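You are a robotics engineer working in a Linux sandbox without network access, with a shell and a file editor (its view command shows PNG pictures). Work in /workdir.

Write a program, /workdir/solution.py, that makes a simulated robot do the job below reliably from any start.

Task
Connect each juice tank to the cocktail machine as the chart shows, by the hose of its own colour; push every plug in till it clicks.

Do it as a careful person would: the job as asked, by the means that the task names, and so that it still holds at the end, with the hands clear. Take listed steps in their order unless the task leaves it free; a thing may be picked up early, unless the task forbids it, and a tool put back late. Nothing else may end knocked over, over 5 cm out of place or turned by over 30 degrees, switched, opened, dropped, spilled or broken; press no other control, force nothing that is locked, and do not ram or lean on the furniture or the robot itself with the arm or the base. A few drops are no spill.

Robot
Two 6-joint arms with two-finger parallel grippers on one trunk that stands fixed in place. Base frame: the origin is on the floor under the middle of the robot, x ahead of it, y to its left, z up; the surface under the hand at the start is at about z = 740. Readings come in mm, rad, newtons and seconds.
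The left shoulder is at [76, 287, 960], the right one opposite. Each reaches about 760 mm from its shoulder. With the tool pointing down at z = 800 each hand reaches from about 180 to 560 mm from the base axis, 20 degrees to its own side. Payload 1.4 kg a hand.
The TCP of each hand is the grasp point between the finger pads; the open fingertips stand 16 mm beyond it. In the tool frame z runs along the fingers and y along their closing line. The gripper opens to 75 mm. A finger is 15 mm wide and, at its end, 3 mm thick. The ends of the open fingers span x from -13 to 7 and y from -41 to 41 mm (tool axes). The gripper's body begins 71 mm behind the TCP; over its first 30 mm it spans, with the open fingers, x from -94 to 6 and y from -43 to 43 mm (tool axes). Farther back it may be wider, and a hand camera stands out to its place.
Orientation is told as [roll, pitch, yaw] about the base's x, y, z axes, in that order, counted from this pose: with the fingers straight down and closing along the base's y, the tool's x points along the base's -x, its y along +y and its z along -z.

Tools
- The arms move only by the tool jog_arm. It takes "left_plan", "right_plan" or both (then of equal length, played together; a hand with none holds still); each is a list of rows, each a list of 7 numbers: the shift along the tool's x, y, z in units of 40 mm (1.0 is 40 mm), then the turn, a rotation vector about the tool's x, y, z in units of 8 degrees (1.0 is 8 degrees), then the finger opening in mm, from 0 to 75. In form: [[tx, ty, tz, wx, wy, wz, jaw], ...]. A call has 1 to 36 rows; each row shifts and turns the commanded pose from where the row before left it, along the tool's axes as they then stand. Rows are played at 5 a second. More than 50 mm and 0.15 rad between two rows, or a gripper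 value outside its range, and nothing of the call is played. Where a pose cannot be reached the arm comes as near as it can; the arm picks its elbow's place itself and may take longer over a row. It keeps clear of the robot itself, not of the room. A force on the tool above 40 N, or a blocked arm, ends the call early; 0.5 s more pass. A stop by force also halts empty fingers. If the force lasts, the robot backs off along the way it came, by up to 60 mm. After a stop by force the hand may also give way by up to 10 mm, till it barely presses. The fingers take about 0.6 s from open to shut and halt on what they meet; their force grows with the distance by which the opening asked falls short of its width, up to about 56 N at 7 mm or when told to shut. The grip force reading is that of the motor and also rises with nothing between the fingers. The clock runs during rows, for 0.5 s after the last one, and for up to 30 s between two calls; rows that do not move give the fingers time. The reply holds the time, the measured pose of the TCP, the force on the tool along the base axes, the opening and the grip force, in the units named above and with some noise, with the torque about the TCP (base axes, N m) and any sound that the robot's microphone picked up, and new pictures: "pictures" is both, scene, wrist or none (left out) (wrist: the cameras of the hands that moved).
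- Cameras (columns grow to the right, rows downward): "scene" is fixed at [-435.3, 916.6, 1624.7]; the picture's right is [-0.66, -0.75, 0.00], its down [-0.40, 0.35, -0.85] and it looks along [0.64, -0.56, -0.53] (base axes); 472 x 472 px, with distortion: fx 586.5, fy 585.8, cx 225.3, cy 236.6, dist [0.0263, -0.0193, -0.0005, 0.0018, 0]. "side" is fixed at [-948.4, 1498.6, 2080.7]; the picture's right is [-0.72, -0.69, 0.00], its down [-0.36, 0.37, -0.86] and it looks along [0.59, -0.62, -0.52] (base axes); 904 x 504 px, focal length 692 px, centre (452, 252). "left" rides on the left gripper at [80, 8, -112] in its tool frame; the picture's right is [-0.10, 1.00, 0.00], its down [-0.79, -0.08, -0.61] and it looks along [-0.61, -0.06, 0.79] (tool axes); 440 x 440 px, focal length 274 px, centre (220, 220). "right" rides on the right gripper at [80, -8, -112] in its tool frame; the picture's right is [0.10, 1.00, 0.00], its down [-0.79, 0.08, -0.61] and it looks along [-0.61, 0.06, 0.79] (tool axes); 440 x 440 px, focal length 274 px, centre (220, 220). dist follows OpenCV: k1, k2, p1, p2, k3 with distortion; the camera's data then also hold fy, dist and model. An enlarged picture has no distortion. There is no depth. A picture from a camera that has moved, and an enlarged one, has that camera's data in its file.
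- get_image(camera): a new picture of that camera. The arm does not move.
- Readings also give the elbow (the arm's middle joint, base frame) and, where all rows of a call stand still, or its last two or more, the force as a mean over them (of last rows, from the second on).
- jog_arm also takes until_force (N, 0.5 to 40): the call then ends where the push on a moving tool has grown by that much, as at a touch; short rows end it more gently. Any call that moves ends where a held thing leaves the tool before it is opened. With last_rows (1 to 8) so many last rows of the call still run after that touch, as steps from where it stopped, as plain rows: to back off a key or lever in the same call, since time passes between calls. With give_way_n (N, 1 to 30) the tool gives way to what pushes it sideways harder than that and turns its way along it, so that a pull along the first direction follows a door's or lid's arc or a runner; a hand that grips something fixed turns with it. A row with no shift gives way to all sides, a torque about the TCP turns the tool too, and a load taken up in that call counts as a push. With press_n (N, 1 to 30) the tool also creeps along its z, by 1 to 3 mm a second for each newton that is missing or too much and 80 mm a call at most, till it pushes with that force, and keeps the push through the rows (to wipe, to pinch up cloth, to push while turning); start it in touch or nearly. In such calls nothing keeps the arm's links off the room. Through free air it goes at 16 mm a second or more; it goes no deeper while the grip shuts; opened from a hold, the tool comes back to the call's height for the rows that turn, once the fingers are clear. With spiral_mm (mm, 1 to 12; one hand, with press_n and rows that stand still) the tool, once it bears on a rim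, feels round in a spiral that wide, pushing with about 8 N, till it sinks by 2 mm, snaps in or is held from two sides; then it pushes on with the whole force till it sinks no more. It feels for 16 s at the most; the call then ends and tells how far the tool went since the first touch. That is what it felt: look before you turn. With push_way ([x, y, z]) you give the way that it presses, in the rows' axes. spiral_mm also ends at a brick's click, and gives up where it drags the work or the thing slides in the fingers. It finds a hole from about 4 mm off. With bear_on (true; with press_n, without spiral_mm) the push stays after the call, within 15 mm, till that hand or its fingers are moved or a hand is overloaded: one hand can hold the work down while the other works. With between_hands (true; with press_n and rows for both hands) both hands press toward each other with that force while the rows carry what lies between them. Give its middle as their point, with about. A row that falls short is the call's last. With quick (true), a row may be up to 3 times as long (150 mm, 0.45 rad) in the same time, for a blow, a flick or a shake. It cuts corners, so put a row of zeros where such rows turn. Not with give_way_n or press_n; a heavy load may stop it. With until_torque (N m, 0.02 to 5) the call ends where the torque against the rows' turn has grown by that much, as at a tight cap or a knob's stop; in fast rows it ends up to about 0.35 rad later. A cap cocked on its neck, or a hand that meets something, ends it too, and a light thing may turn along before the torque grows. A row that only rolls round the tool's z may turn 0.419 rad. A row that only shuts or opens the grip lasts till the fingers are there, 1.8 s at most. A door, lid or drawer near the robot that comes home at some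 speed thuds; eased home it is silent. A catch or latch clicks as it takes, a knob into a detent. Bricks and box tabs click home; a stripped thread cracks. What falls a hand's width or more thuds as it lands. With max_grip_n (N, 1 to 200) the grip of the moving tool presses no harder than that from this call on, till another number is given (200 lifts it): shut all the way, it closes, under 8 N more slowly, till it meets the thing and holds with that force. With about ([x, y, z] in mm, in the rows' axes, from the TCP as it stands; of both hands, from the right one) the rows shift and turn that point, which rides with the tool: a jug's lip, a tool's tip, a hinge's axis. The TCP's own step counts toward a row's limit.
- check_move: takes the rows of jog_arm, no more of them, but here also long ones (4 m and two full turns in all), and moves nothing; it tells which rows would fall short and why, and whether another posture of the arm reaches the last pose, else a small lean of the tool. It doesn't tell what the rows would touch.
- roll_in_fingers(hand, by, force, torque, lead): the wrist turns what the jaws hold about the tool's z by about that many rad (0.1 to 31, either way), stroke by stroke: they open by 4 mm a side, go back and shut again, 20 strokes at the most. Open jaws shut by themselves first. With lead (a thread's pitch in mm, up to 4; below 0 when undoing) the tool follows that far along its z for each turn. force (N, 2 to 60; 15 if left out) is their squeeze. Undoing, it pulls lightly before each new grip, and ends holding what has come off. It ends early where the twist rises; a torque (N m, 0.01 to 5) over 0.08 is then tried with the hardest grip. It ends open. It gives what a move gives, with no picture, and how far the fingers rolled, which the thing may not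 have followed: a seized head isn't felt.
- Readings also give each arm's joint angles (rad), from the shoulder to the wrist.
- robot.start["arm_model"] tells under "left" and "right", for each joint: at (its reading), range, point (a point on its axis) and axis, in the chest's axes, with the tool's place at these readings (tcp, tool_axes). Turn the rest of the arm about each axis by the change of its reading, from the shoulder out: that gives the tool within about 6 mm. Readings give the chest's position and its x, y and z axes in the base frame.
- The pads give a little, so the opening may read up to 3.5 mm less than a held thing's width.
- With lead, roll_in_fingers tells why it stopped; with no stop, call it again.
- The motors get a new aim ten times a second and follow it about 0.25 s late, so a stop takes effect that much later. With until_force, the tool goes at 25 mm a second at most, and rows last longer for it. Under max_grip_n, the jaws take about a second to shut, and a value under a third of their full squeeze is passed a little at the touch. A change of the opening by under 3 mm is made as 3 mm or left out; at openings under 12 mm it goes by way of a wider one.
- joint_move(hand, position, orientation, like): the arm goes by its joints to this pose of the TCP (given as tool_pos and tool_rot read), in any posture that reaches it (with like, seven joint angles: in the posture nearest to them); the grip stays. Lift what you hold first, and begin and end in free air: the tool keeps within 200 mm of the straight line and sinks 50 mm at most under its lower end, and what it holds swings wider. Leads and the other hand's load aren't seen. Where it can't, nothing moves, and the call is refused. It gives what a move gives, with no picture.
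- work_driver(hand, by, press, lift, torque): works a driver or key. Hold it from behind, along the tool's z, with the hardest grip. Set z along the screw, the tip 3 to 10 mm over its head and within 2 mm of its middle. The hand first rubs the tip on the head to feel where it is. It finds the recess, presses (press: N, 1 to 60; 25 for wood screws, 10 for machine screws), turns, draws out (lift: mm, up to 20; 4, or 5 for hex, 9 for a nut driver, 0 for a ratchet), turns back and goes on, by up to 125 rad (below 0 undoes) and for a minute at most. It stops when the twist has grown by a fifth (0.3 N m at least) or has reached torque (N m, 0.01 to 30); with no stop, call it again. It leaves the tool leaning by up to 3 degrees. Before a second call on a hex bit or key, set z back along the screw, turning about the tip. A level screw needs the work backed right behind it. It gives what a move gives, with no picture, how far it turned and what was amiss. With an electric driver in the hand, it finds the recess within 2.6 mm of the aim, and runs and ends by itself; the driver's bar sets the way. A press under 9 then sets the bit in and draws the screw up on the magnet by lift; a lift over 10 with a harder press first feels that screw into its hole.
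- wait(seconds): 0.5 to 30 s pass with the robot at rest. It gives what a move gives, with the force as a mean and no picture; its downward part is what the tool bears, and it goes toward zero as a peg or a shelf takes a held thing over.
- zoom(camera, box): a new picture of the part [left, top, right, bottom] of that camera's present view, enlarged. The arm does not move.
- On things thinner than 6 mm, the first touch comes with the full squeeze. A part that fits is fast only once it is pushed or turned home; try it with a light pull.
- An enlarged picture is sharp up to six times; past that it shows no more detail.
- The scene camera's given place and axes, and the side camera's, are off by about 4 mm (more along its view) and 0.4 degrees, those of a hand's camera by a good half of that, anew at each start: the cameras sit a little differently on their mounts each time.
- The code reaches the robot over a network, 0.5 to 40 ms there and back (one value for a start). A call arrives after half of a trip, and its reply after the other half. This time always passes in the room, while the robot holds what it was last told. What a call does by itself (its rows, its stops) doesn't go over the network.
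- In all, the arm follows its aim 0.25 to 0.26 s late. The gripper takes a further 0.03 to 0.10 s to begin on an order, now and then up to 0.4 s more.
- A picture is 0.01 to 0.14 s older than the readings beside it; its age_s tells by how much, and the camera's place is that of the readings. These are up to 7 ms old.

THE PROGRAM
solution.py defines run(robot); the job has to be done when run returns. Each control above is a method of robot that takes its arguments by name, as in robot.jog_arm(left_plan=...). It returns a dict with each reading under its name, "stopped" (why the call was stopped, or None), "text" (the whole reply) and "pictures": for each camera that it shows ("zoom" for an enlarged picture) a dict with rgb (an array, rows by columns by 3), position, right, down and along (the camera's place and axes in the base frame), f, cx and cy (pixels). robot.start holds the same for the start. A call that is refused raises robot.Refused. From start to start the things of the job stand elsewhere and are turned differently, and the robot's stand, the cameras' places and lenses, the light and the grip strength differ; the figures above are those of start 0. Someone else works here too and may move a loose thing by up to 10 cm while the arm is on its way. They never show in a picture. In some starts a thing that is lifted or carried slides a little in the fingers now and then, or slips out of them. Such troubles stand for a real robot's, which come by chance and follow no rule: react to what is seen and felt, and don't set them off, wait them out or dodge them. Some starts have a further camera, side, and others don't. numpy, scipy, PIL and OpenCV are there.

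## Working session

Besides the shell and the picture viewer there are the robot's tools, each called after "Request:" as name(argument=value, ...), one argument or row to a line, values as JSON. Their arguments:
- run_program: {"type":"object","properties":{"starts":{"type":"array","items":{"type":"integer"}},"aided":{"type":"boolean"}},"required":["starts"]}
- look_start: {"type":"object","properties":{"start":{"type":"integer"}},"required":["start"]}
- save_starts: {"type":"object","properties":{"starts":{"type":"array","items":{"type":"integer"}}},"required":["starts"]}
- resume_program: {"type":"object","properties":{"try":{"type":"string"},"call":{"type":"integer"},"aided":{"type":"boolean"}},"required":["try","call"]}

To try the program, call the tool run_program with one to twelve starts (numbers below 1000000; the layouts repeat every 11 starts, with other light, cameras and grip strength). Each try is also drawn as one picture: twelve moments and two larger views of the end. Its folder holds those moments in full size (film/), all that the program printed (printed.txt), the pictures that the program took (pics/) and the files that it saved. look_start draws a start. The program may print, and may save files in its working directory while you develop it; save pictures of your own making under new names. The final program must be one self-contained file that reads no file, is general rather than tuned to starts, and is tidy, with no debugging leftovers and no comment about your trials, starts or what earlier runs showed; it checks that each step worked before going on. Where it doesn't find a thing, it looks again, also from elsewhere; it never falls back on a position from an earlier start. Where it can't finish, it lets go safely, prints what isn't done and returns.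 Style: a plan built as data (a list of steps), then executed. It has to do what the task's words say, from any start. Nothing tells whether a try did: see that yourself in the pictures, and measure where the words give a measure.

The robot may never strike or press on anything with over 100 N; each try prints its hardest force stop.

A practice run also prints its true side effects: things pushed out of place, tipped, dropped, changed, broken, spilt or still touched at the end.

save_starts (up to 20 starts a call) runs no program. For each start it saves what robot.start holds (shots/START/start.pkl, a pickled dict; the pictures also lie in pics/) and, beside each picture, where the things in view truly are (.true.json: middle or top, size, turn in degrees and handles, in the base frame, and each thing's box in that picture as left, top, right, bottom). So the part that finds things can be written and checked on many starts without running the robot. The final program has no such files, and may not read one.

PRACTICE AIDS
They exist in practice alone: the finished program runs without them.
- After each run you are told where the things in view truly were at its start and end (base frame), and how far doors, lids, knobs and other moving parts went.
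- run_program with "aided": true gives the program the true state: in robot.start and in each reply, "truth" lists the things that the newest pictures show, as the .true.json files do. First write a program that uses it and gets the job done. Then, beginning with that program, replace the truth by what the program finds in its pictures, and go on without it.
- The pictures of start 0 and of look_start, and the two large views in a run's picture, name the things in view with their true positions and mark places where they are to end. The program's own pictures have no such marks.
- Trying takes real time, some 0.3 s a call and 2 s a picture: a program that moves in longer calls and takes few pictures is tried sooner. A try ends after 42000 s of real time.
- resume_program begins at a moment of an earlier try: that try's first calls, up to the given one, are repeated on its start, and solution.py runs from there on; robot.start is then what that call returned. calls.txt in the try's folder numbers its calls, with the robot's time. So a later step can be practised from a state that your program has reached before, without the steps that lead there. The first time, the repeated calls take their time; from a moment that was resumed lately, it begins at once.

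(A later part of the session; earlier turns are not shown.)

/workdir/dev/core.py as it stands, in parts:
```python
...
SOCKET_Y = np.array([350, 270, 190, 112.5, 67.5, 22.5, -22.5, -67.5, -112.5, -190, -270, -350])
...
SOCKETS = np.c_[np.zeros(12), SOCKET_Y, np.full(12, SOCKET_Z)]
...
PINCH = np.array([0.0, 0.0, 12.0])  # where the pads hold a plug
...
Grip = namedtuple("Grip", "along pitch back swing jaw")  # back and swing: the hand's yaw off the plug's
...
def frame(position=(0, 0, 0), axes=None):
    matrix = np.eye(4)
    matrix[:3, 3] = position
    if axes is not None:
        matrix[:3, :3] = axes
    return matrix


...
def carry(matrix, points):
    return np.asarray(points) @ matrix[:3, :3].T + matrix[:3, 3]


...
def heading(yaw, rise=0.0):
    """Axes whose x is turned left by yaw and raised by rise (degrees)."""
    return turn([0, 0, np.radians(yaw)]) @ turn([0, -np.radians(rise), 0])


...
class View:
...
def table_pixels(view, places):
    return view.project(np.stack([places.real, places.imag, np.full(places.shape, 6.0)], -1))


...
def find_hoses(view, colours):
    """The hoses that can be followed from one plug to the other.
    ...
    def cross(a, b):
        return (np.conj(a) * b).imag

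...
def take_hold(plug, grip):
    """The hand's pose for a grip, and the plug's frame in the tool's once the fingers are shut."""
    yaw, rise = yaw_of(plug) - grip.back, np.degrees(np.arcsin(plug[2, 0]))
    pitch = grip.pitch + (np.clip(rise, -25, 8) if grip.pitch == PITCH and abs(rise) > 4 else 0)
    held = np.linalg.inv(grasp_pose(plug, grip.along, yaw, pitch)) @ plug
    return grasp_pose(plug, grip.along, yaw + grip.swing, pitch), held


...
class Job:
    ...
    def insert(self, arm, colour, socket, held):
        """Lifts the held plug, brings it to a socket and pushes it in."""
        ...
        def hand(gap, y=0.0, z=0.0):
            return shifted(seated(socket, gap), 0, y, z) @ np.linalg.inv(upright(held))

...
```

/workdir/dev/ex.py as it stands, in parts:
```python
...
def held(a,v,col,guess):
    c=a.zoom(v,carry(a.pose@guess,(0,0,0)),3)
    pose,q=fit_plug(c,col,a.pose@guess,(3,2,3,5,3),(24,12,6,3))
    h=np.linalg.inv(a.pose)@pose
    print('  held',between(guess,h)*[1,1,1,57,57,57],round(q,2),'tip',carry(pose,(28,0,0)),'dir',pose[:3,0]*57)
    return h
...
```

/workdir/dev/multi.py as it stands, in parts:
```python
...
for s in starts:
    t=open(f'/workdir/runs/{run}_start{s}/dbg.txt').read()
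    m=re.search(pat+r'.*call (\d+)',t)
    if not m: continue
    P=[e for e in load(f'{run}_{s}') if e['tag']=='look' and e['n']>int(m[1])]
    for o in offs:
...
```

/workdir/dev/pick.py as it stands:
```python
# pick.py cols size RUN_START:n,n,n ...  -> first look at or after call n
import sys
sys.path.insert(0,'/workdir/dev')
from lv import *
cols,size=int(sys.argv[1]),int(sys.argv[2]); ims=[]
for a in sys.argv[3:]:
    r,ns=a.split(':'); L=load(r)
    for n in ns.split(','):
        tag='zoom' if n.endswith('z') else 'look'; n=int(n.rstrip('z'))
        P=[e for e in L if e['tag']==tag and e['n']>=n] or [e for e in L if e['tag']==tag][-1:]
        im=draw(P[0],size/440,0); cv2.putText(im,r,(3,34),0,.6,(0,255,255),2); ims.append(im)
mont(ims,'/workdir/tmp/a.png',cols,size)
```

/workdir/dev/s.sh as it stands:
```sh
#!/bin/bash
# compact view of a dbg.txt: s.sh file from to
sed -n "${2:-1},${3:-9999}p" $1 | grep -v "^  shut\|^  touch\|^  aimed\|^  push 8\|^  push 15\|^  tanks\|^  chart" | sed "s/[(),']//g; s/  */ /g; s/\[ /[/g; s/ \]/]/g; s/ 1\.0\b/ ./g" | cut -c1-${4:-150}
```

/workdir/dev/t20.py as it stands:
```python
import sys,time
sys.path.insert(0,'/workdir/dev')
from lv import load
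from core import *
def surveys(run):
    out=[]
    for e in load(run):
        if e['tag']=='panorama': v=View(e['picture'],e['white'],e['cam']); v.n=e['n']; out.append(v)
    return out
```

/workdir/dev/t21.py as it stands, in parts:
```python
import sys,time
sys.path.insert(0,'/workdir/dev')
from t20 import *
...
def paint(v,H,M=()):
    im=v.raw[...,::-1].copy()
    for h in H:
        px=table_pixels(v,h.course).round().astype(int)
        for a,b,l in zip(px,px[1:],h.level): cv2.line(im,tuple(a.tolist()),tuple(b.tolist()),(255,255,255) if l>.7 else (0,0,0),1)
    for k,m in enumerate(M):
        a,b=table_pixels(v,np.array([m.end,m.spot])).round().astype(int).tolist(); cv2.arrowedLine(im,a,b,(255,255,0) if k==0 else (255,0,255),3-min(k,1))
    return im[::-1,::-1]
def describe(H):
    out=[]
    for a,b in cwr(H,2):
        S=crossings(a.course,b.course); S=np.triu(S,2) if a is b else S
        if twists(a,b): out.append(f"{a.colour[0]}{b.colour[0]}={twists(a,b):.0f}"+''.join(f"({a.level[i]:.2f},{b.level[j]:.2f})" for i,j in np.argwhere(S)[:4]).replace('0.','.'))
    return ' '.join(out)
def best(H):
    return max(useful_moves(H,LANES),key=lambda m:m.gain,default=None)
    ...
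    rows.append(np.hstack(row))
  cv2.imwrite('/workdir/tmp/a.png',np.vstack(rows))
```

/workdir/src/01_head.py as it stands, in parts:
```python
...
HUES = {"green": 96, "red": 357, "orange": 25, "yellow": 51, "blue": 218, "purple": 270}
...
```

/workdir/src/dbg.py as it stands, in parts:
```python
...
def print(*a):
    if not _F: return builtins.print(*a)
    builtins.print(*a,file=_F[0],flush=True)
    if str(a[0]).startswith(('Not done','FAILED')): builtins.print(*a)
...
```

```bash
cd /workdir && mkdir -p tmp/src_v5 && cp src/*.py tmp/src_v5/ && cat > dev/k.sh <<'E'
#!/bin/bash
# key lines only: k.sh RUN_START from to width
f=/workdir/runs/${1/_/_start}/dbg.txt
grep -n "" $f | sed -n "${2:-1},${3:-9999}p" | grep "STEP c\|sweep\|Trying\|shift\|held\|FAILED\|STOP.*force\|hover\|  move\|  survey\|  drag" | sed "s/[(),']//g; s/  */ /g; s/\[ /[/g; s/ \]/]/g; s/ True -2.*//; s/held.*True/held/; s/Trying again/!!/; s/connect //; s/\(\.[0-9]\)[0-9]/\1/g" | cut -c1-${4:-100}
E
dev/k.sh 024_8 | grep -v shift | tail -42
```

```text
69: hover [-40.1 247.9 8.6] 23 1 0.9
76: survey 280 [g 347 404 0 r 154 212 0 o 42 99 0]
78: survey 0 [o 42 99 0 y -100 -70 0 b -278 -259 0]
80: survey 190 [g 347 404 0 r 155 212 0 o 42 99 0]
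81:STEP [orange 6] call 278
85: hover [-92.1 42.2 8.7] -19 1 0.9
89: held [-0.3 0.7 45.4]
98: survey 270 [g 346 403 0 r 151 210 0]
99:STEP clear [orange 52 999] call 324
101:STEP [red 5] call 327
105: hover [-64.8 151.8 9.4] -6 5 0.9
109: held [-2.8 -0.4 45.8]
118: survey 350 [g 345 402 0]
119:STEP clear [red 142 999] call 373
121:STEP clear [orange 52 82] call 376
124: hover [-55.4 97.3 8.6] 27 1 0.9
132:STEP [green 3] call 397
136: hover [-65.4 345.5 8.8] 17 0 0.8
140: held [-4.6 -0.7 43.3]
149: survey 350 []
150:STEP [green 0] call 446
154: hover [-81.5 249.9 8.6] 40 1 0.8
160: held [-1.8 -0.5 45.8]
168:STEP [red 1] call 485
172: hover [-74.0 154.0 8.6] 39 0 0.6
179: held [-0.9 2.0 51.2]
183: held [-0.7 -1.9 31.1]
185:!!: the red plug doesnt sit well in the fingers.
189: hover [-47.3 149.8 8.6] 28 1 0.6
192:!!: the fingers didnt close on the plug.
195: hover [-40.7 144.4 8.6] 25 1 0.7
198:!!: the fingers didnt close on the plug.
203: hover [-40.3 144.5 8.8] 25 2 0.5 True -45.0 46.0 0.0 -0.0 27.0
213: hover [-46.2 144.8 8.7] 25 2 0.7
216:!!: the fingers didnt close on the plug.
219: hover [-44.8 141.9 9.2] 26 4 0.6
222:!!: the fingers didnt close on the plug.
226: sweep red [-41. 137.] 25
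231: sweep red [-41. 137.] 25
236: hover [-40.7 137.3 8.9] 25 4 0.5 True -45.0 46.0 0.0 -0.0 27.0
247: sweep red [-52. 137.] 25
249:FAILED the red plug isnt home in its tank
```

```bash
cd /workdir && dev/s.sh runs/024_start8/dbg.txt 172 198 110 | grep -v scan; sed -n 180,182p runs/024_start8/dbg.txt; sed -n 191p runs/024_start8/dbg.txt; echo; dev/k.sh 024_5 | grep -v shift | awk '/STEP \[orange 6/{f=1} f' | head -48
```

```text
 hover [-74.02 154.03 8.66] 39 0 0.61 True -2.0 46.0 0.0 -0.0 27.0
 down n499 [-78.2 143.9 23.] p47 F [-2. 2. 4.] o 27.0 [4.7 -3.1 6.8]
 down n500 [-77.6 143.1 21.2] p48 F [-1. 1. 4.] o 27.0 [5.4 -4. 5.]
 down n501 [-77.1 143.1 18.8] p49 F [-0. -0. 6.] o 27.0 [6.1 -4.1 2.8]
 down n502 [-77.8 143.1 17.4] p49 F [0. 0. 6.] o 27.0 [5.7 -4.2 1.5]
 lifted n504 [-79.5 148. 78.6] p49 F [-0. 1. -3.] o 15.4
 held [0.02 -0.39 -1.81 1.85 -1.6] 0.53 True [-0.92 2.07 51.21]
 eased n519 [-37.5 270.2 49.1] p50 F [-1. 0. 0.] o 15.4 [0.7 -0.2 -0.9]
 held [-0.86 0.4 4.14 -19.97 1.73] 0.8 True [-0.78 -1.93 31.14]
 laid n525 [-80. 230.5 19.3] p51 F [0. -0. 2.] o 15.4
Trying again: the red plug doesnt sit well in the fingers.
 cover 0.01
 hover [-47.32 149.89 8.61] 28 1 0.64 True -2.0 46.0 0.0 -0.0 27.0
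 down n541 [-52.6 142.8 30.6] p48 F [-6. 2. 10.] o 27.0 [4.9 -1.8 14.5]
Trying again: the fingers didnt close on the plug.
 hover [-40.76 144.49 8.62] 25 1 0.7 True -2.0 46.0 0.0 -0.0 27.0
 down n558 [-47.3 140.8 33.4] p49 F [-8. 3. 14.] o 26.1 [3.8 1.3 17.4]
Trying again: the fingers didnt close on the plug.
  touch n516 [-37.4 271.   50. ] p51 F [-2. -0.  2.] o 15.4 [0.9 0.7 0.4]
  push 8 n517 [-35.3 272.2  50.6] p51 F [-15.  -1.   4.] o 15.4 [2.9 2.  0.9] 
  eased n519 [-37.5 270.2  49.1] p50 F [-1.  0.  0.] o 15.4 [ 0.7 -0.2 -0.9]
  shut n542 [-44.9 137.2  31.9] p49 F [-3.  2.  7.] o 0.0

101:STEP [orange 6] call 322
105: hover [-80.4 120.3 8.6] -31 0 0.9
109: held [-2.1 -0.0 44.6]
118: survey 270 [g 348 408 0 r 144 163 0]
119:STEP clear [orange 52 999] call 368
121:STEP [red 5] call 371
125: hover [-111.7 143.4 8.4] -14 0 0.7
132: held [-2.5 -0.9 46.1]
141: survey 350 [g 347 407 0]
142:STEP clear [red 142 999] call 420
144:STEP clear [orange 52 82] call 423
147: hover [-70.2 112.2 8.6] 42 1 0.9
153:STEP [green 3] call 443
157: hover [-87.5 348.3 8.5] 7 0 0.8
161: held [-6.7 -0.8 43.6]
170: survey 350 []
171:STEP [green 0] call 491
175: hover [-78.1 244.5 8.3] 39 1 0.9
181: held [-1.8 -0.8 46.5]
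189:STEP [red 1] call 530
193: hover [-54.4 155.7 8.4] 31 0 0.8
200: held [0.9 2.1 46.9]
210:STEP [orange 2] call 574
215: hover [-27.7 91.5 9.4] 18 -3 0.8 True -45.0 46.0 0.0 -0.0 27.0
227: hover [-58.3 114.5 9.1] 35 -4 0.8
234: held [2.4 1.3 51.2]
235:!!: the orange plug doesnt sit well in the fingers.
238: hover [-54.3 111.0 9.2] 33 -5 0.9
245: held [1.7 -0.5 51.9]
247:!!: the left hand is held off its goal by [-23. -48. -13.] mm.
251: sweep orange [-62. 143.] 15
256: sweep orange [-58. 148.] 15
260: hover [-53.9 149.9 8.7] 43 -3 0.7
263:!!: the fingers didnt close on the plug.
267: sweep orange [-50. 139.] 15
272: sweep orange [-51. 146.] 15
276: hover [-50.3 143.9 9.0] 40 -3 0.9
279:!!: the fingers didnt close on the plug.
283: sweep orange [-49. 141.] 15
285:FAILED the orange plug isnt home in its tank
```

```bash
cd /workdir && dev/k.sh 024_1 | grep -v "shift\|held" | head -70
```

```text
9: survey -280 [b -211 -158 0 p -357 -297 0]
10: move purple 39 [-80.-297.j -130.-341.j]
13: hover [-80.4 -298.5 8.6] 2 1 0.8
18:!!: the right arm was stopped on its way.
20: survey -280 [b -214 -160 0 p -361 -326 0]
21: move blue 55 [-104.-214.j -70.-290.j]
24: hover [-105.7 -212.5 9.0] -14 0 0.8
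29: survey -280 [b -290 -167 0 p -361 -326 0]
30: move blue 54 [-90.-167.j -70.-235.j]
33: hover [-91.2 -167.1 8.6] 21 1 0.8
38: survey -280 [b -290 -237 0 p -361 -326 0]
40: survey 280 [g 277 337 0 r 189 211 0 o 57 114 0 y -7 20 241]
41: move yellow 154 [-60. -7.j -70.+141.j]
44: hover [-59.0 -7. 9.] -33 -1 0.8
50: survey 280 [g 278 338 0 r 191 212 445 o 142 167 443]
51: move orange 37 [-85.+142.j -70. +50.j]
54: hover [-86.8 142.0 8.7] 36 1 0.6
62: survey 280 [g 277 337 0 r 191 211 0 o 59 164 202 y 37 81 433]
63: move orange 66 [-72. +59.j -70.+111.j]
69: hover [-70.9 58.9 9.1] 2 -4 0.5
76: survey 280 [g 277 337 0 r 191 211 0 o 102 156 0]
78: survey 0 [b -290 -237 0]
80: survey 190 [g 278 338 0 r 192 212 0 o 105 156 0]
81:STEP [orange 6] call 261
86: hover [-71.0 107.3 23.6] 14 15 0.6
92:!!: the fingers didnt close on the plug.
96: hover [-75.2 123.5 8.9] 26 0 0.8
111: survey 270 [g 277 337 0 r 187 210 0]
112:STEP clear [orange 52 999] call 335
114:STEP [red 5] call 338
118: hover [-108.0 186.9 8.7] 16 0 0.9
133: survey 350 [g 276 337 0]
134:STEP clear [red 142 999] call 386
136:STEP clear [orange 52 82] call 389
139: hover [-77.7 109.6 8.7] 38 0 1.0
148: hover [-94.3 44.1 9.2] 26 -2 0.8
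158: hover [-92.5 106.7 8.8] 44 0 0.9
166: hover [-99.7 50.3 8.9] 29 0 0.6
174:STEP [green 3] call 460
178: hover [-138.0 276.8 8.4] 1 0 0.7
193: survey 350 []
194:STEP [green 0] call 507
198: hover [-94.8 252.8 8.4] 46 1 0.8
212:STEP [red 1] call 550
216: hover [-51.8 159.9 8.9] 36 -1 0.8
232:STEP [orange 2] call 591
236: hover [-93.8 107.7 8.9] 44 0 0.9
251: hover [-52.3 124.1 8.8] 35 0 0.8 True -45.0 46.0 0.0 -0.0 27.0
260: hover [-71.5 133.8 8.4] 42 1 0.9
263:!!: the fingers didnt close on the plug.
268: sweep orange [-68. 133.] -65
273: hover [-56.8 102.7 8.6] 31 1 0.8
279:!!: the fingers didnt close on the plug.
282: hover [-56.0 102.5 8.3] 29 1 0.9
288:!!: the fingers didnt close on the plug.
292: hover [-56.3 102.3 8.7] 28 0 0.8
298:!!: the fingers didnt close on the plug.
303: hover [-56.5 101.9 8.6] 28 0 0.9 True -45.0 46.0 0.0 -0.0 27.0
314: hover [-90.4 150.5 8.7] 52 0 0.9
318:!!: the fingers didnt close on the plug.
326: sweep orange [-86. 148.] 15
328:FAILED the orange plug isnt home in its tank
```

```bash
cd /workdir && cat > dev/pan.py <<'E'
# pan.py cols scale RUN_START:i,j,k ...  panoramas with traces
import sys
sys.path.insert(0,'/workdir/dev')
from t21 import *
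cols,sc=int(sys.argv[1]),float(sys.argv[2]); ims=[]
for a in sys.argv[3:]:
    r,ns=a.split(':'); V=surveys(r)
    for i in eval(ns+','):
        v=V[i]; H=list(find_hoses(v,HUES)); m=best(H); im=cv2.resize(paint(v,H,[m] if m else []),None,fx=sc,fy=sc,interpolation=cv2.INTER_AREA); cv2.putText(im,f'{r} {i} n{v.n}',(3,im.shape[0]-6),0,.5,(0,255,255),1); ims.append(im)
        print(r,i,describe(H),{c[0]:x for c,x in v.scores.items() if x})
ims+=[ims[0]*0]*(-len(ims)%cols)
cv2.imwrite('/workdir/tmp/a.png',np.vstack([np.hstack(ims[i:i+cols]) for i in range(0,len(ims),cols)]))
E
python3 dev/pan.py 3 0.62 024_1:4,5,6,7,8,10 024_5:5,6,7,8,9,10,11 024_1:11,12 | cut -c1-170; sed -n 14,18p runs/024_start1/dbg.txt | cut -c1-250; dev/k.sh 024_5 1 100 | grep "move\|survey"
```

```text
024_1 4 yy=1(.93,.84) {'g': 1.32, 'r': 1.56, 'o': 1.48, 'y': 1.49}
024_1 5 ro=2(.00,.02)(.10,.00) {'g': 1.29, 'r': 1.49, 'o': 1.35}
024_1 6 oy=1(.00,.93)(.99,.03)(.00,.96) yy=1(.95,.04) {'g': 1.28, 'r': 1.56, 'o': 1.42, 'y': 1.51}
024_1 7  {'g': 1.3, 'r': 1.56, 'o': 1.35}
024_1 8  {'b': 1.56}
024_1 10  {'g': 1.32, 'r': 1.55}
024_5 5  {'b': 1.54, 'p': 1.37}
024_5 6 ro=2(.00,.88)(.92,.00) {'g': 1.46, 'r': 1.48, 'o': 1.55}
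024_5 7 ro=1(.00,.79) {'g': 1.45, 'r': 1.52, 'o': 1.58}
024_5 8  {'g': 1.45, 'r': 1.45, 'o': 1.59}
024_5 9  {'y': 1.58, 'b': 1.43}
024_5 10  {'y': 1.57, 'b': 1.37}
024_5 11  {'y': 1.57, 'b': 1.38}
024_1 11  {'g': 1.32}
024_1 12  {}
  down n68 [ -95.5 -299.7   16. ] p45 F [-1.  0.  6.] o 27.6 [-4.1 -0.7 -0.6]
  shut n69 [ -94.8 -300.1   15.8] p45 F [-0.  0.  3.] o 15.6
  lifted n70 [ -97.3 -299.9   35.5] p45 F [-1.  0. -2.] o 15.6
   STOP None chest axes: [[1.0, 0.0, 0.0], [0.0, 1.0, 0.0], [0.0, 0.0, 1.0]]
Trying again: the right arm was stopped on its way.
9: survey -280 [b -217 -158 0 p -363 -306 0]
10: move blue 43 [-53.-217.j -50.-285.j]
18: survey -280 [b -282 -163 0 p -363 -308 0]
19: move blue 78 [-47.-163.j -70.-239.j]
27: survey -280 [b -265 -236 0 p -363 -308 0]
28: move purple 33 [-101.-363.j -70.-391.j]
36: survey -280 [b -264 -232 0 p -385 -303 0]
37: move purple 24 [-70.-385.j -70.-389.j]
45: survey -280 [b -265 -233 0 p -386 -304 0]
46: move purple 12 [-71.-304.j -70.-340.j]
54: survey -280 [b -277 -234 0 p -387 -338 0]
56: survey 280 [g 348 408 0 r 246 300 428 o 106 153 432]
57: move red 164 [-71.+246.j -110.+138.j]
67: survey 280 [g 349 409 0 r 141 255 200 o 107 160 229]
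68: move orange 204 [-76.+160.j -70.+292.j]
78: survey 280 [g 350 410 0 r 154 256 0 o 120 290 0]
80: survey 0 [y -46 12 0 b -277 -234 0]
81: move yellow 54 [-107. -46.j -70.-122.j]
89: survey 0 [y -122 4 0 b -279 -235 0]
90: move yellow 56 [-90. +4.j -70.-72.j]
98: survey 0 [y -122 -74 0 b -278 -235 0]
100: survey 190 [g 348 408 0 r 154 255 0 o 120 289 0]
```

View /workdir/tmp/a.png

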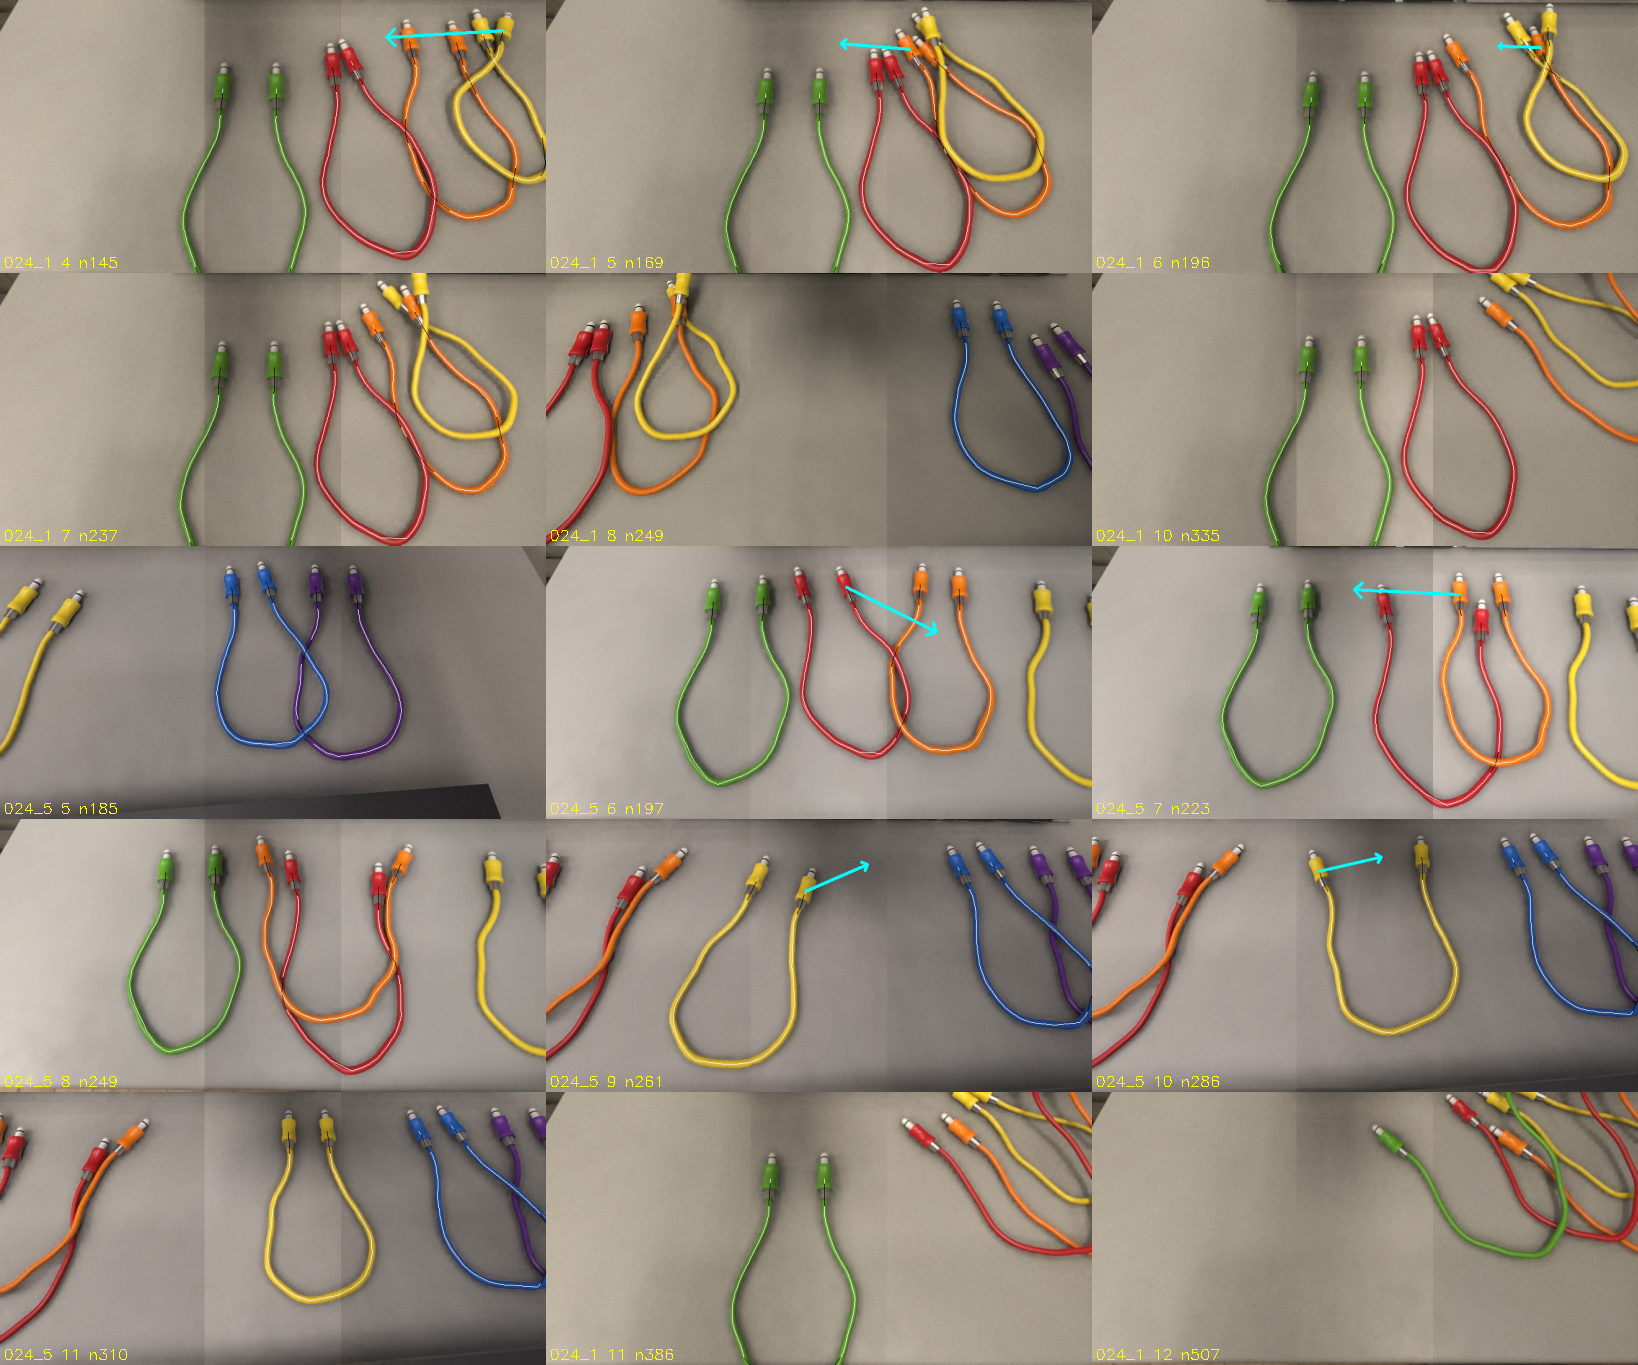

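```bash
cd /workdir && python3 dev/pick.py 4 400 024_5:369,372,378,421,445,533,577,603 024_8:494,507z,522z,538
```

```text
(no output)
```

View /workdir/tmp/a.png

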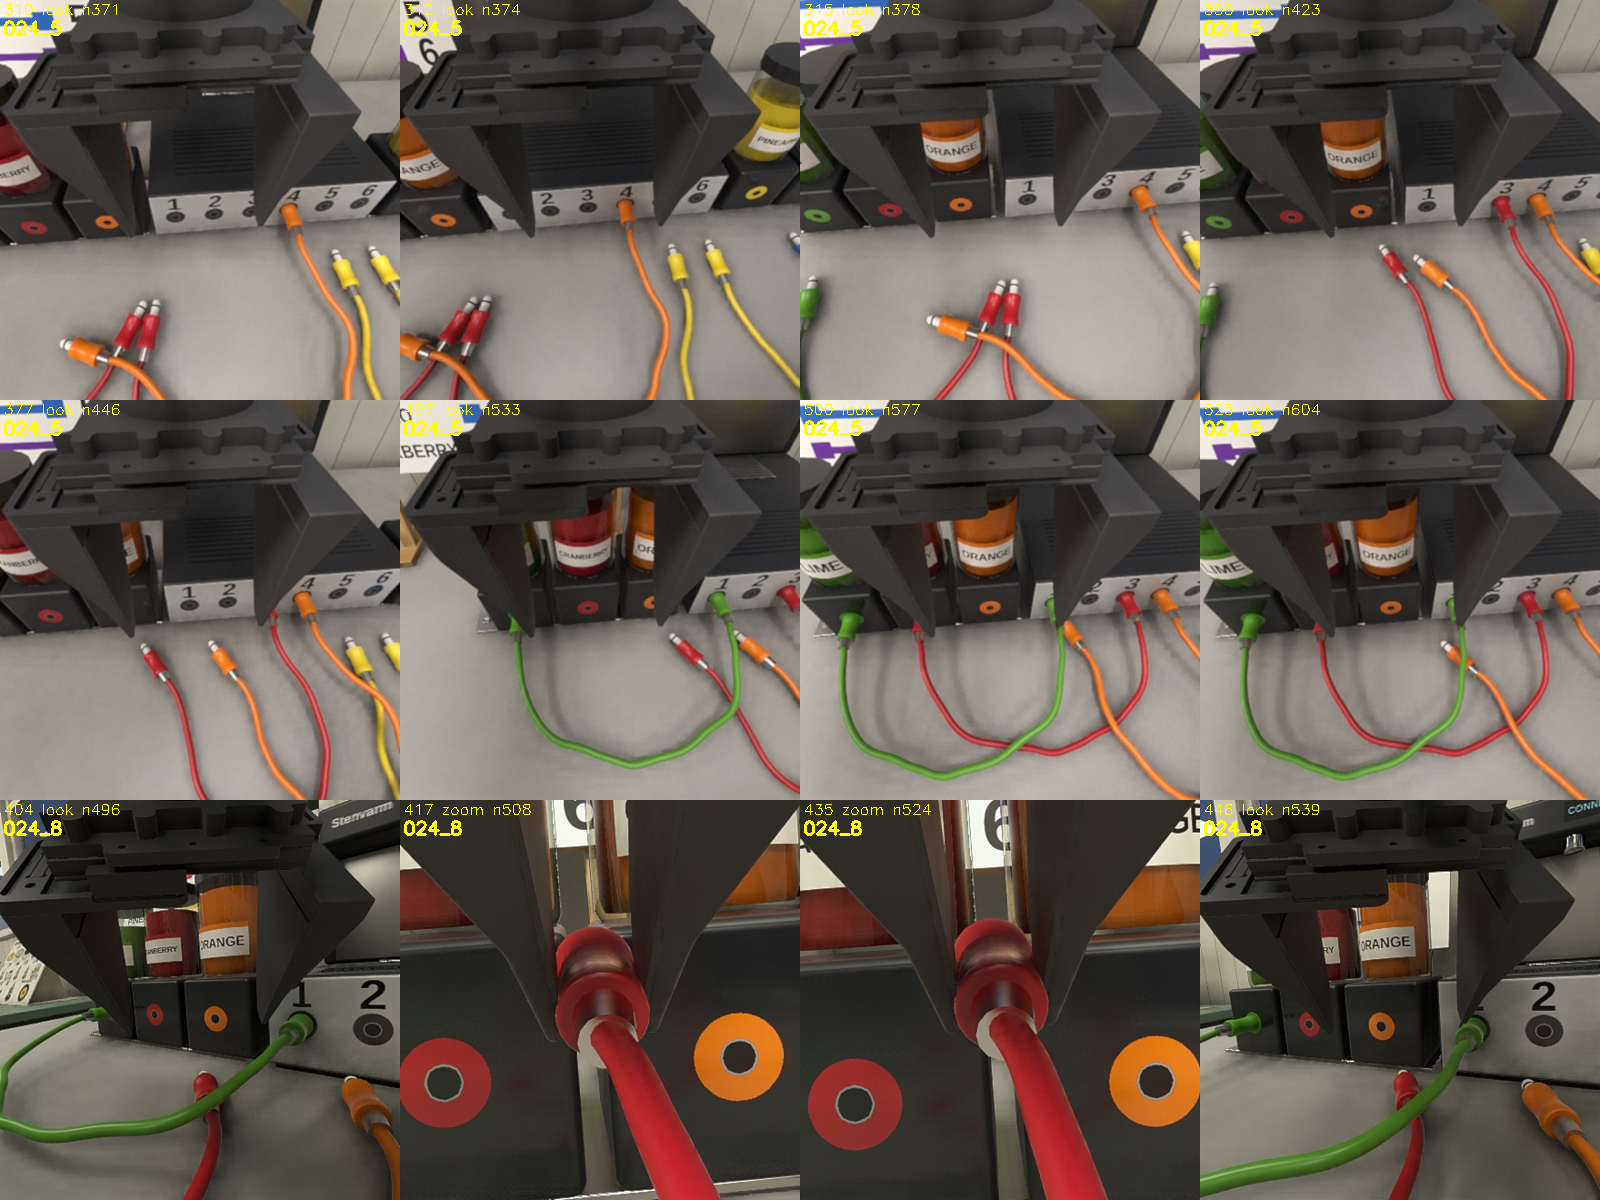

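```bash
cd /workdir && for s in 0 2 3 4 6 7 8 9 10; do echo -n "$s: "; dev/k.sh 024_$s | grep "move\|!!\|sweep" | sed 's/^[0-9]*: *//; s/move \(.\)[a-z]* /\1/; s/\[-[0-9]*\. *\([-+][0-9]*\)\.j *\(-[0-9]*\)\. *\([-+][0-9]*\)\.j\]/\1>\3@\2/' | tr '\n' ';'; echo; done; python3 - <<'E'
import sys
sys.path.insert(0,'/workdir/dev')
from t21 import *
ims=[]
for r,i,c in [('024_1',4,'yellow'),('024_1',6,'yellow'),('024_1',7,'orange'),('023_2',0,'green'),('023_10',0,'orange'),('023_10',1,'orange')]:
    v=surveys(r)[i]; h=next(find_hoses(v,[c])); p=table_pixels(v,h.course[[6,-7]]).mean(0)
    ims.append(cv2.resize(cv2.getRectSubPix(v.raw,(130,130),tuple(p))[::-1,::-1,::-1],None,fx=3.5,fy=3.5,interpolation=cv2.INTER_CUBIC))
cv2.imwrite('/workdir/tmp/a.png',np.vstack([np.hstack(ims[:3]),np.hstack(ims[3:])]))
E
```

```text
0: b38 -254>-290@-70;b13 -198>-242@-70;o198 +69>+201@-70;r36 +240>+324@-70;o182 +191>+243@-70;r203 +237>+281@-70;sweep blue [-73. -197.] -35;
2: y55 -34>-70@-50;b36 -255>-291@-70;b40 -200>-236@-70;g231 +302>+386@-70;sweep blue [-69. -193.] -35;
3: b300 -178>-326@-50;p131 -292>-160@-50;p64 -150>-298@-70;p209 -301>-345@-70;r45 +139>+167@-50;sweep red [-72. 148.] 15;sweep blue [-74. -198.] -30;
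4: b242 -208>-340@-50;p255 -321>-381@-50;p186 -376>-404@-130;r53 +137>+157@-70;p60 -315>-471@-70;
6: p40 -349>-385@-70;p69 -285>-337@-70;b58 -177>-293@-70;b71 -129>-237@-70;y49 -52>-72@-70;o48 -61>-1@-70;sweep red [-70. 149.] 15;sweep blue [-72. -194.] -35;
7: b239 -251>-359@-50;p115 -320>-156@-50;b46 -186>-238@-70;p15 -158>-210@-70;p7 -352>-404@-70;p60 -237>-361@-50;sweep blue [-67. -190.] -40;
8: p212 -211>-191@-50;b54 -197>-241@-50;!!: the blue plug lies out of reach.;b56 -194>-238@-50;y54 -33>-69@-70;p56 -296>-388@-70;p65 -233>-341@-70;r228 +248>+156@-70;!!: the red plug doesnt sit well in the fingers.;!!: the fingers didnt close on the plug.;!!: the fingers didnt close on the plug.;!!: the fingers didnt close on the plug.;!!: the fingers didnt close on the plug.;sweep red [-41. 137.] 25;sweep red [-41. 137.] 25;sweep red [-52. 137.] 25;
9: b53 -219>-287@-70;b57 -161>-237@-70;sweep blue [-75. -197.] -35;
10: b46 -200>-236@-130;p28 -368>-388@-70;b43 -242>-286@-70;b61 -197>-241@-70;p31 -318>-338@-70;o225 +93>-7@-70;sweep red [-77. 151.] 15;sweep purple [-73. -246.] -15;
```

View /workdir/tmp/a.png

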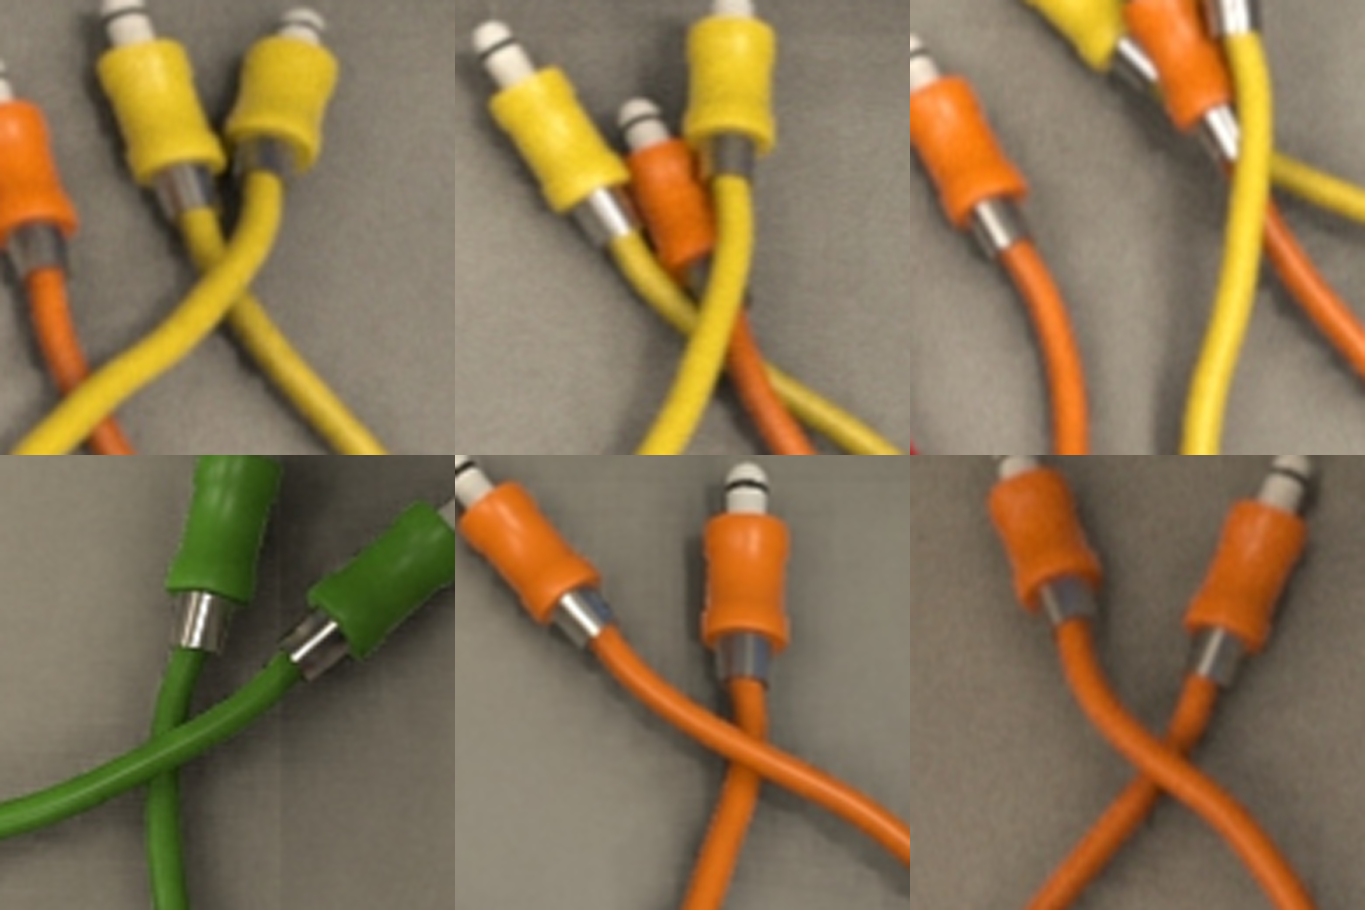

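```bash
cd /workdir && cat > dev/t24.py <<'E'
import sys,re
sys.path.insert(0,'/workdir/dev')
from core import *
LINKS=dict(green=(3,0),red=(5,1),orange=(6,2),yellow=(4,9),blue=(7,10),purple=(8,11))
def hanging(socket, other):
    angles=np.linspace(0,np.pi/2,50); depth=128*np.sin(angles)
    hose=np.c_[-38-depth,(SOCKET_Y[other]-SOCKET_Y[socket])/2*(1-np.cos(angles))**POW,-22*np.sin(angles)**1.5,4-0*depth]
    plug=[(x,0,0,9 if x>-24 else 6) for x in range(-4,-38,-4)]
    return np.vstack([plug,hose])+np.r_[SOCKETS[socket],0]
def clash(hand,jaw,balls):
    x,y,z=carry(np.linalg.inv(hand),balls[:,:3]).T
    ahead=(balls[:,:3]-carry(hand,PINCH))@np.cross(hand[:3,1],(0,0,1))
    along=np.min([7-x,16-z,16-ahead],axis=0)+balls[:,3]
    across=np.minimum(abs(y)-jaw/2,jaw/2+3+0.28*(16-z)-abs(y))+balls[:,3]
    d=np.minimum(along,across); i=d.argmax()
    return round(d[i],1),round(-38-balls[i,0]),round(along[abs(y)<jaw/2].max(initial=-99))
POW=float(sys.argv[1])
rows=[]
for run in ('018','024'):
  for s in range(11):
    done=[];cur=None;h=None
    for l in open(f'/workdir/runs/{run}_start{s}/dbg.txt'):
        if l.startswith('STEP'):
            if cur is not None: done.append(cur)
            m=re.match(r"STEP connect \['(\w+)', (\d+)",l); cur=int(m[2]) if m else None
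        if l.startswith('  hover'): h=[float(x) for x in re.findall(r'-?\d+\.?\d*',l)]
        if l.startswith('  down') and h:
            n=[float(x) for x in re.findall(r'-?\d+\.?\d*',l)]
            if done:
                plug=frame(h[:3],heading(h[3],h[4])); g=Grip(*h[6:11]); hand=take_hold(plug,g)[0]
                B=np.vstack([hanging(a,b if b in done else a) for L in LINKS.values() for a,b in (L,L[::-1]) if a in done])
                c=clash(hand,g.jaw,B)
                if (c[0]>1 or n[-1]>3): rows.append((c,f'{run}_{s}',cur,np.round(h[:2]+[h[3],g.along]).astype(int).tolist(),'high',n[-1],'F',n[7]))
            h=None
for r in sorted(rows,key=lambda r:r[0]): print(re.sub(r"np.float64|[(),']","",str(r)))
E
python3 dev/t24.py 1.2 | cut -c1-70 | paste - - | head -50
```

```text
-127.0 128 -99 024_4 5 [-76 157 5 -2] high 3.2 F 2.0	-45.3 66 -99 024_1 0 [-95 253 46 -2] high 3.4 F 0.0
-42.1 63 -99 024_5 0 [-78 245 39 -2] high 3.2 F 1.0	-40.6 70 -99 018_10 0 [-70 238 33 -2] high 3.8 F 3.0
-39.6 66 -99 024_7 0 [-75 239 36 -2] high 3.9 F 2.0	-39.3 63 -99 018_5 0 [-76 240 38 -2] high 3.1 F 3.0
-23.1 63 -99 018_7 None [-91 120 45 -2] high 4.0 F 2.0	-19.5 56 -49 018_10 4 [-105 -67 31 -2] high 4.8 F 2.0
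-19.5 56 -49 024_10 4 [-105 -67 31 -2] high 3.7 F 1.0	-18.7 59 -99 018_9 None [-77 111 38 -2] high 3.1 F 2.0
-18.0 56 -99 024_0 None [-72 109 36 -2] high 3.5 F 2.0	-17.6 59 -99 024_1 None [-78 110 38 -2] high 3.2 F 2.0
-16.6 52 -99 018_1 None [-64 105 32 -2] high 3.1 F 1.0	-12.9 -2 -99 024_6 4 [-56 -64 10 -2] high 5.3 F 1.0
-10.2 52 -67 018_6 None [-58 91 27 -2] high 3.3 F 1.0	-5.8 56 -44 018_7 None [-74 85 33 -2] high 3.5 F 2.0
-5.4 48 -61 024_3 None [-54 82 24 -2] high 3.6 F 2.0	-0.6 52 -16 024_9 2 [-63 80 26 -2] high 3.6 F 2.0
0.4 48 -16 024_0 2 [-61 78 25 -2] high 3.2 F 0.0	0.9 44 -20 018_1 2 [-53 75 21 -2] high 4.0 F 1.0
1.1 20 -22 018_5 1 [-31 165 26 -2] high 3.9 F 3.0	1.3 56 -8 024_7 2 [-78 80 33 -2] high 4.3 F 2.0
1.8 44 -9 018_10 1 [-71 169 42 -2] high 2.8 F 3.0	1.8 48 -99 024_3 9 [-74 -67 -36 -2] high 0.9 F 1.0
1.9 -22 -40 018_5 2 [-28 82 16 -2] high 4.2 F 2.0	1.9 52 -99 018_9 9 [-77 -69 -38 -2] high -0.1 F 1.0
2.0 48 -99 018_3 9 [-74 -68 -37 -2] high 0.4 F 2.0	2.0 48 -99 024_9 11 [-67 -235 -32 -2] high -0.7 F 6.0
2.3 66 26 018_1 10 [-32 -201 -27 -45] high 9.2 F 9.0	2.6 77 -4 024_1 2 [-57 102 28 -45] high 4.2 F 2.0
3.0 44 -99 018_9 11 [-65 -231 -30 -2] high -0.1 F 6.0	3.5 32 -11 018_5 1 [-65 153 35 -2] high 4.7 F 3.0
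3.6 73 1 018_0 1 [-109 172 51 -2] high 2.5 F 2.0	4.1 52 -99 018_1 9 [-81 -64 -41 -2] high 0.4 F 2.0
4.3 48 -99 024_0 9 [-72 -64 -35 -2] high 1.0 F 1.0	4.6 48 -99 024_10 9 [-71 -63 -36 -2] high 3.4 F 3.0
4.7 44 -99 018_10 9 [-69 -64 -35 -2] high 6.0 F 3.0	4.8 52 -99 024_2 9 [-77 -63 -37 -2] high -0.1 F 1.0
4.8 52 25 024_5 2 [-54 111 33 -2] high 5.3 F 2.0	5.2 63 26 018_1 10 [-30 -196 -25 -45] high 9.2 F 9.0
5.7 4 -1 018_0 2 [-47 -55 -55 -2] high 8.0 F 5.0	5.8 44 -1 024_10 1 [-77 161 45 -2] high 4.1 F 2.0
6.1 63 11 024_1 2 [-94 108 44 -2] high 1.9 F 2.0	6.2 28 -7 024_1 1 [-52 160 36 -2] high 7.9 F 6.0
6.7 44 -99 018_0 9 [-70 -59 -34 -2] high 0.3 F 1.0	6.8 32 -3 024_5 1 [-54 156 31 -2] high 6.8 F 5.0
6.8 44 0 024_3 1 [-72 160 43 -2] high 4.9 F 3.0	6.8 48 -1 018_6 1 [-74 160 39 -2] high 4.3 F 2.0
7.1 44 -99 018_4 9 [-65 -59 -31 -2] high 2.5 F 2.0	7.2 28 25 024_8 1 [-40 145 25 -45] high 3.9 F 2.0
7.3 40 -1 024_6 1 [-68 159 41 -2] high 4.5 F 3.0	7.5 52 4 024_1 2 [-52 124 35 -45] high 3.1 F 2.0
7.7 95 21 018_0 2 [-150 -26 -89 -2] high 3.8 F 3.0	7.8 24 26 018_0 10 [-77 -200 -37 -2] high 9.0 F 10.0
8.0 73 25 018_8 1 [-39 134 19 -45] high 2.5 F 2.0	8.4 48 2 024_0 1 [-77 156 39 -2] high 6.3 F 4.0
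8.5 44 0 018_9 1 [-69 156 37 -2] high 6.4 F 4.0	8.7 28 23 024_1 2 [-72 134 42 -2] high 17.0 F 13.0
8.7 59 11 024_1 None [-94 44 26 -2] high 5.7 F 4.0	8.8 36 17 024_1 2 [-57 103 31 -2] high 11.7 F 6.0
8.9 36 18 024_1 2 [-56 103 29 -2] high 12.5 F 6.0	8.9 40 13 024_6 10 [-80 -211 -44 -2] high 4.2 F 4.0
9.0 40 2 018_7 1 [-67 154 36 -2] high 5.5 F 4.0	9.1 36 18 024_1 2 [-56 102 28 -2] high 11.7 F 6.0
9.1 40 2 024_7 1 [-68 154 37 -2] high 6.3 F 5.0	9.2 40 5 024_7 9 [-80 -41 -29 -2] high 4.4 F 3.0
9.3 48 3 024_8 1 [-74 154 39 -2] high 6.8 F 4.0	9.4 70 2 024_1 None [-100 50 29 -2] high 5.8 F 4.0
9.5 28 -2 018_8 1 [-50 152 30 -2] high 12.4 F 10.0	9.5 32 17 024_7 10 [-75 -209 -43 -2] high 3.0 F 3.0
9.5 40 11 024_10 10 [-81 -210 -42 -2] high -0.2 F 3.0	9.6 52 26 024_5 2 [-58 115 35 -2] high 11.0 F 6.0
9.7 36 14 018_5 10 [-77 -211 -43 -2] high 2.9 F 4.0	9.7 40 13 018_10 10 [-83 -209 -43 -2] high 0.5 F 3.0
9.7 73 25 024_8 1 [-41 137 25 -45] high 6.7 F 4.0	9.7 77 27 018_8 1 [-42 144 28 -45] high 6.1 F 4.0
9.8 52 5 018_1 1 [-81 155 41 -2] high 6.1 F 4.0	9.9 80 25 018_8 1 [-48 140 23 -45] high 4.5 F 2.0
10.2 28 0 024_8 1 [-47 150 28 -2] high 14.5 F 10.0	10.2 48 -1 018_9 10 [-80 -221 -47 -2] high 0.2 F 1.0
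10.3 40 -99 024_6 9 [-62 -55 -30 -2] high 6.0 F 4.0	10.3 48 5 024_2 1 [-75 154 37 -2] high 6.4 F 4.0
10.4 24 8 018_8 1 [-50 141 21 -2] high 13.4 F 13.0	10.4 40 5 024_9 1 [-64 149 33 -2] high 9.2 F 6.0
10.4 44 6 024_2 10 [-81 -215 -45 -2] high 1.1 F 2.0	10.5 20 6 024_8 1 [-45 142 26 -2] high 17.8 F 18.0
10.5 24 7 018_8 1 [-48 142 21 -2] high 12.3 F 11.0	10.5 40 6 018_0 10 [-77 -217 -44 -2] high 2.9 F 2.0
10.5 59 -99 018_7 9 [-86 -46 -32 -2] high 3.7 F 3.0	10.6 16 12 024_5 2 [-50 144 40 -2] high 18.7 F 14.0
10.6 32 7 024_4 10 [-67 -217 -39 -2] high 3.3 F 4.0	10.6 40 0 024_0 10 [-70 -222 -43 -2] high 1.9 F 4.0
10.6 48 4 018_3 1 [-74 153 36 -2] high 7.5 F 4.0	10.6 52 11 024_1 2 [-90 151 52 -2] high 14.9 F 8.0
10.9 20 5 018_8 1 [-44 145 26 -2] high 17.3 F 15.0	10.9 36 1 024_9 10 [-70 -220 -43 -2] high 3.1 F 4.0
11.0 40 -2 024_3 10 [-73 -222 -45 -2] high 2.2 F 3.0	11.0 44 5 024_4 1 [-69 151 35 -2] high 8.6 F 6.0
11.0 48 5 018_8 1 [-76 153 39 -2] high 7.5 F 4.0	11.1 24 4 024_8 1 [-46 145 25 -2] high 15.2 F 14.0
```

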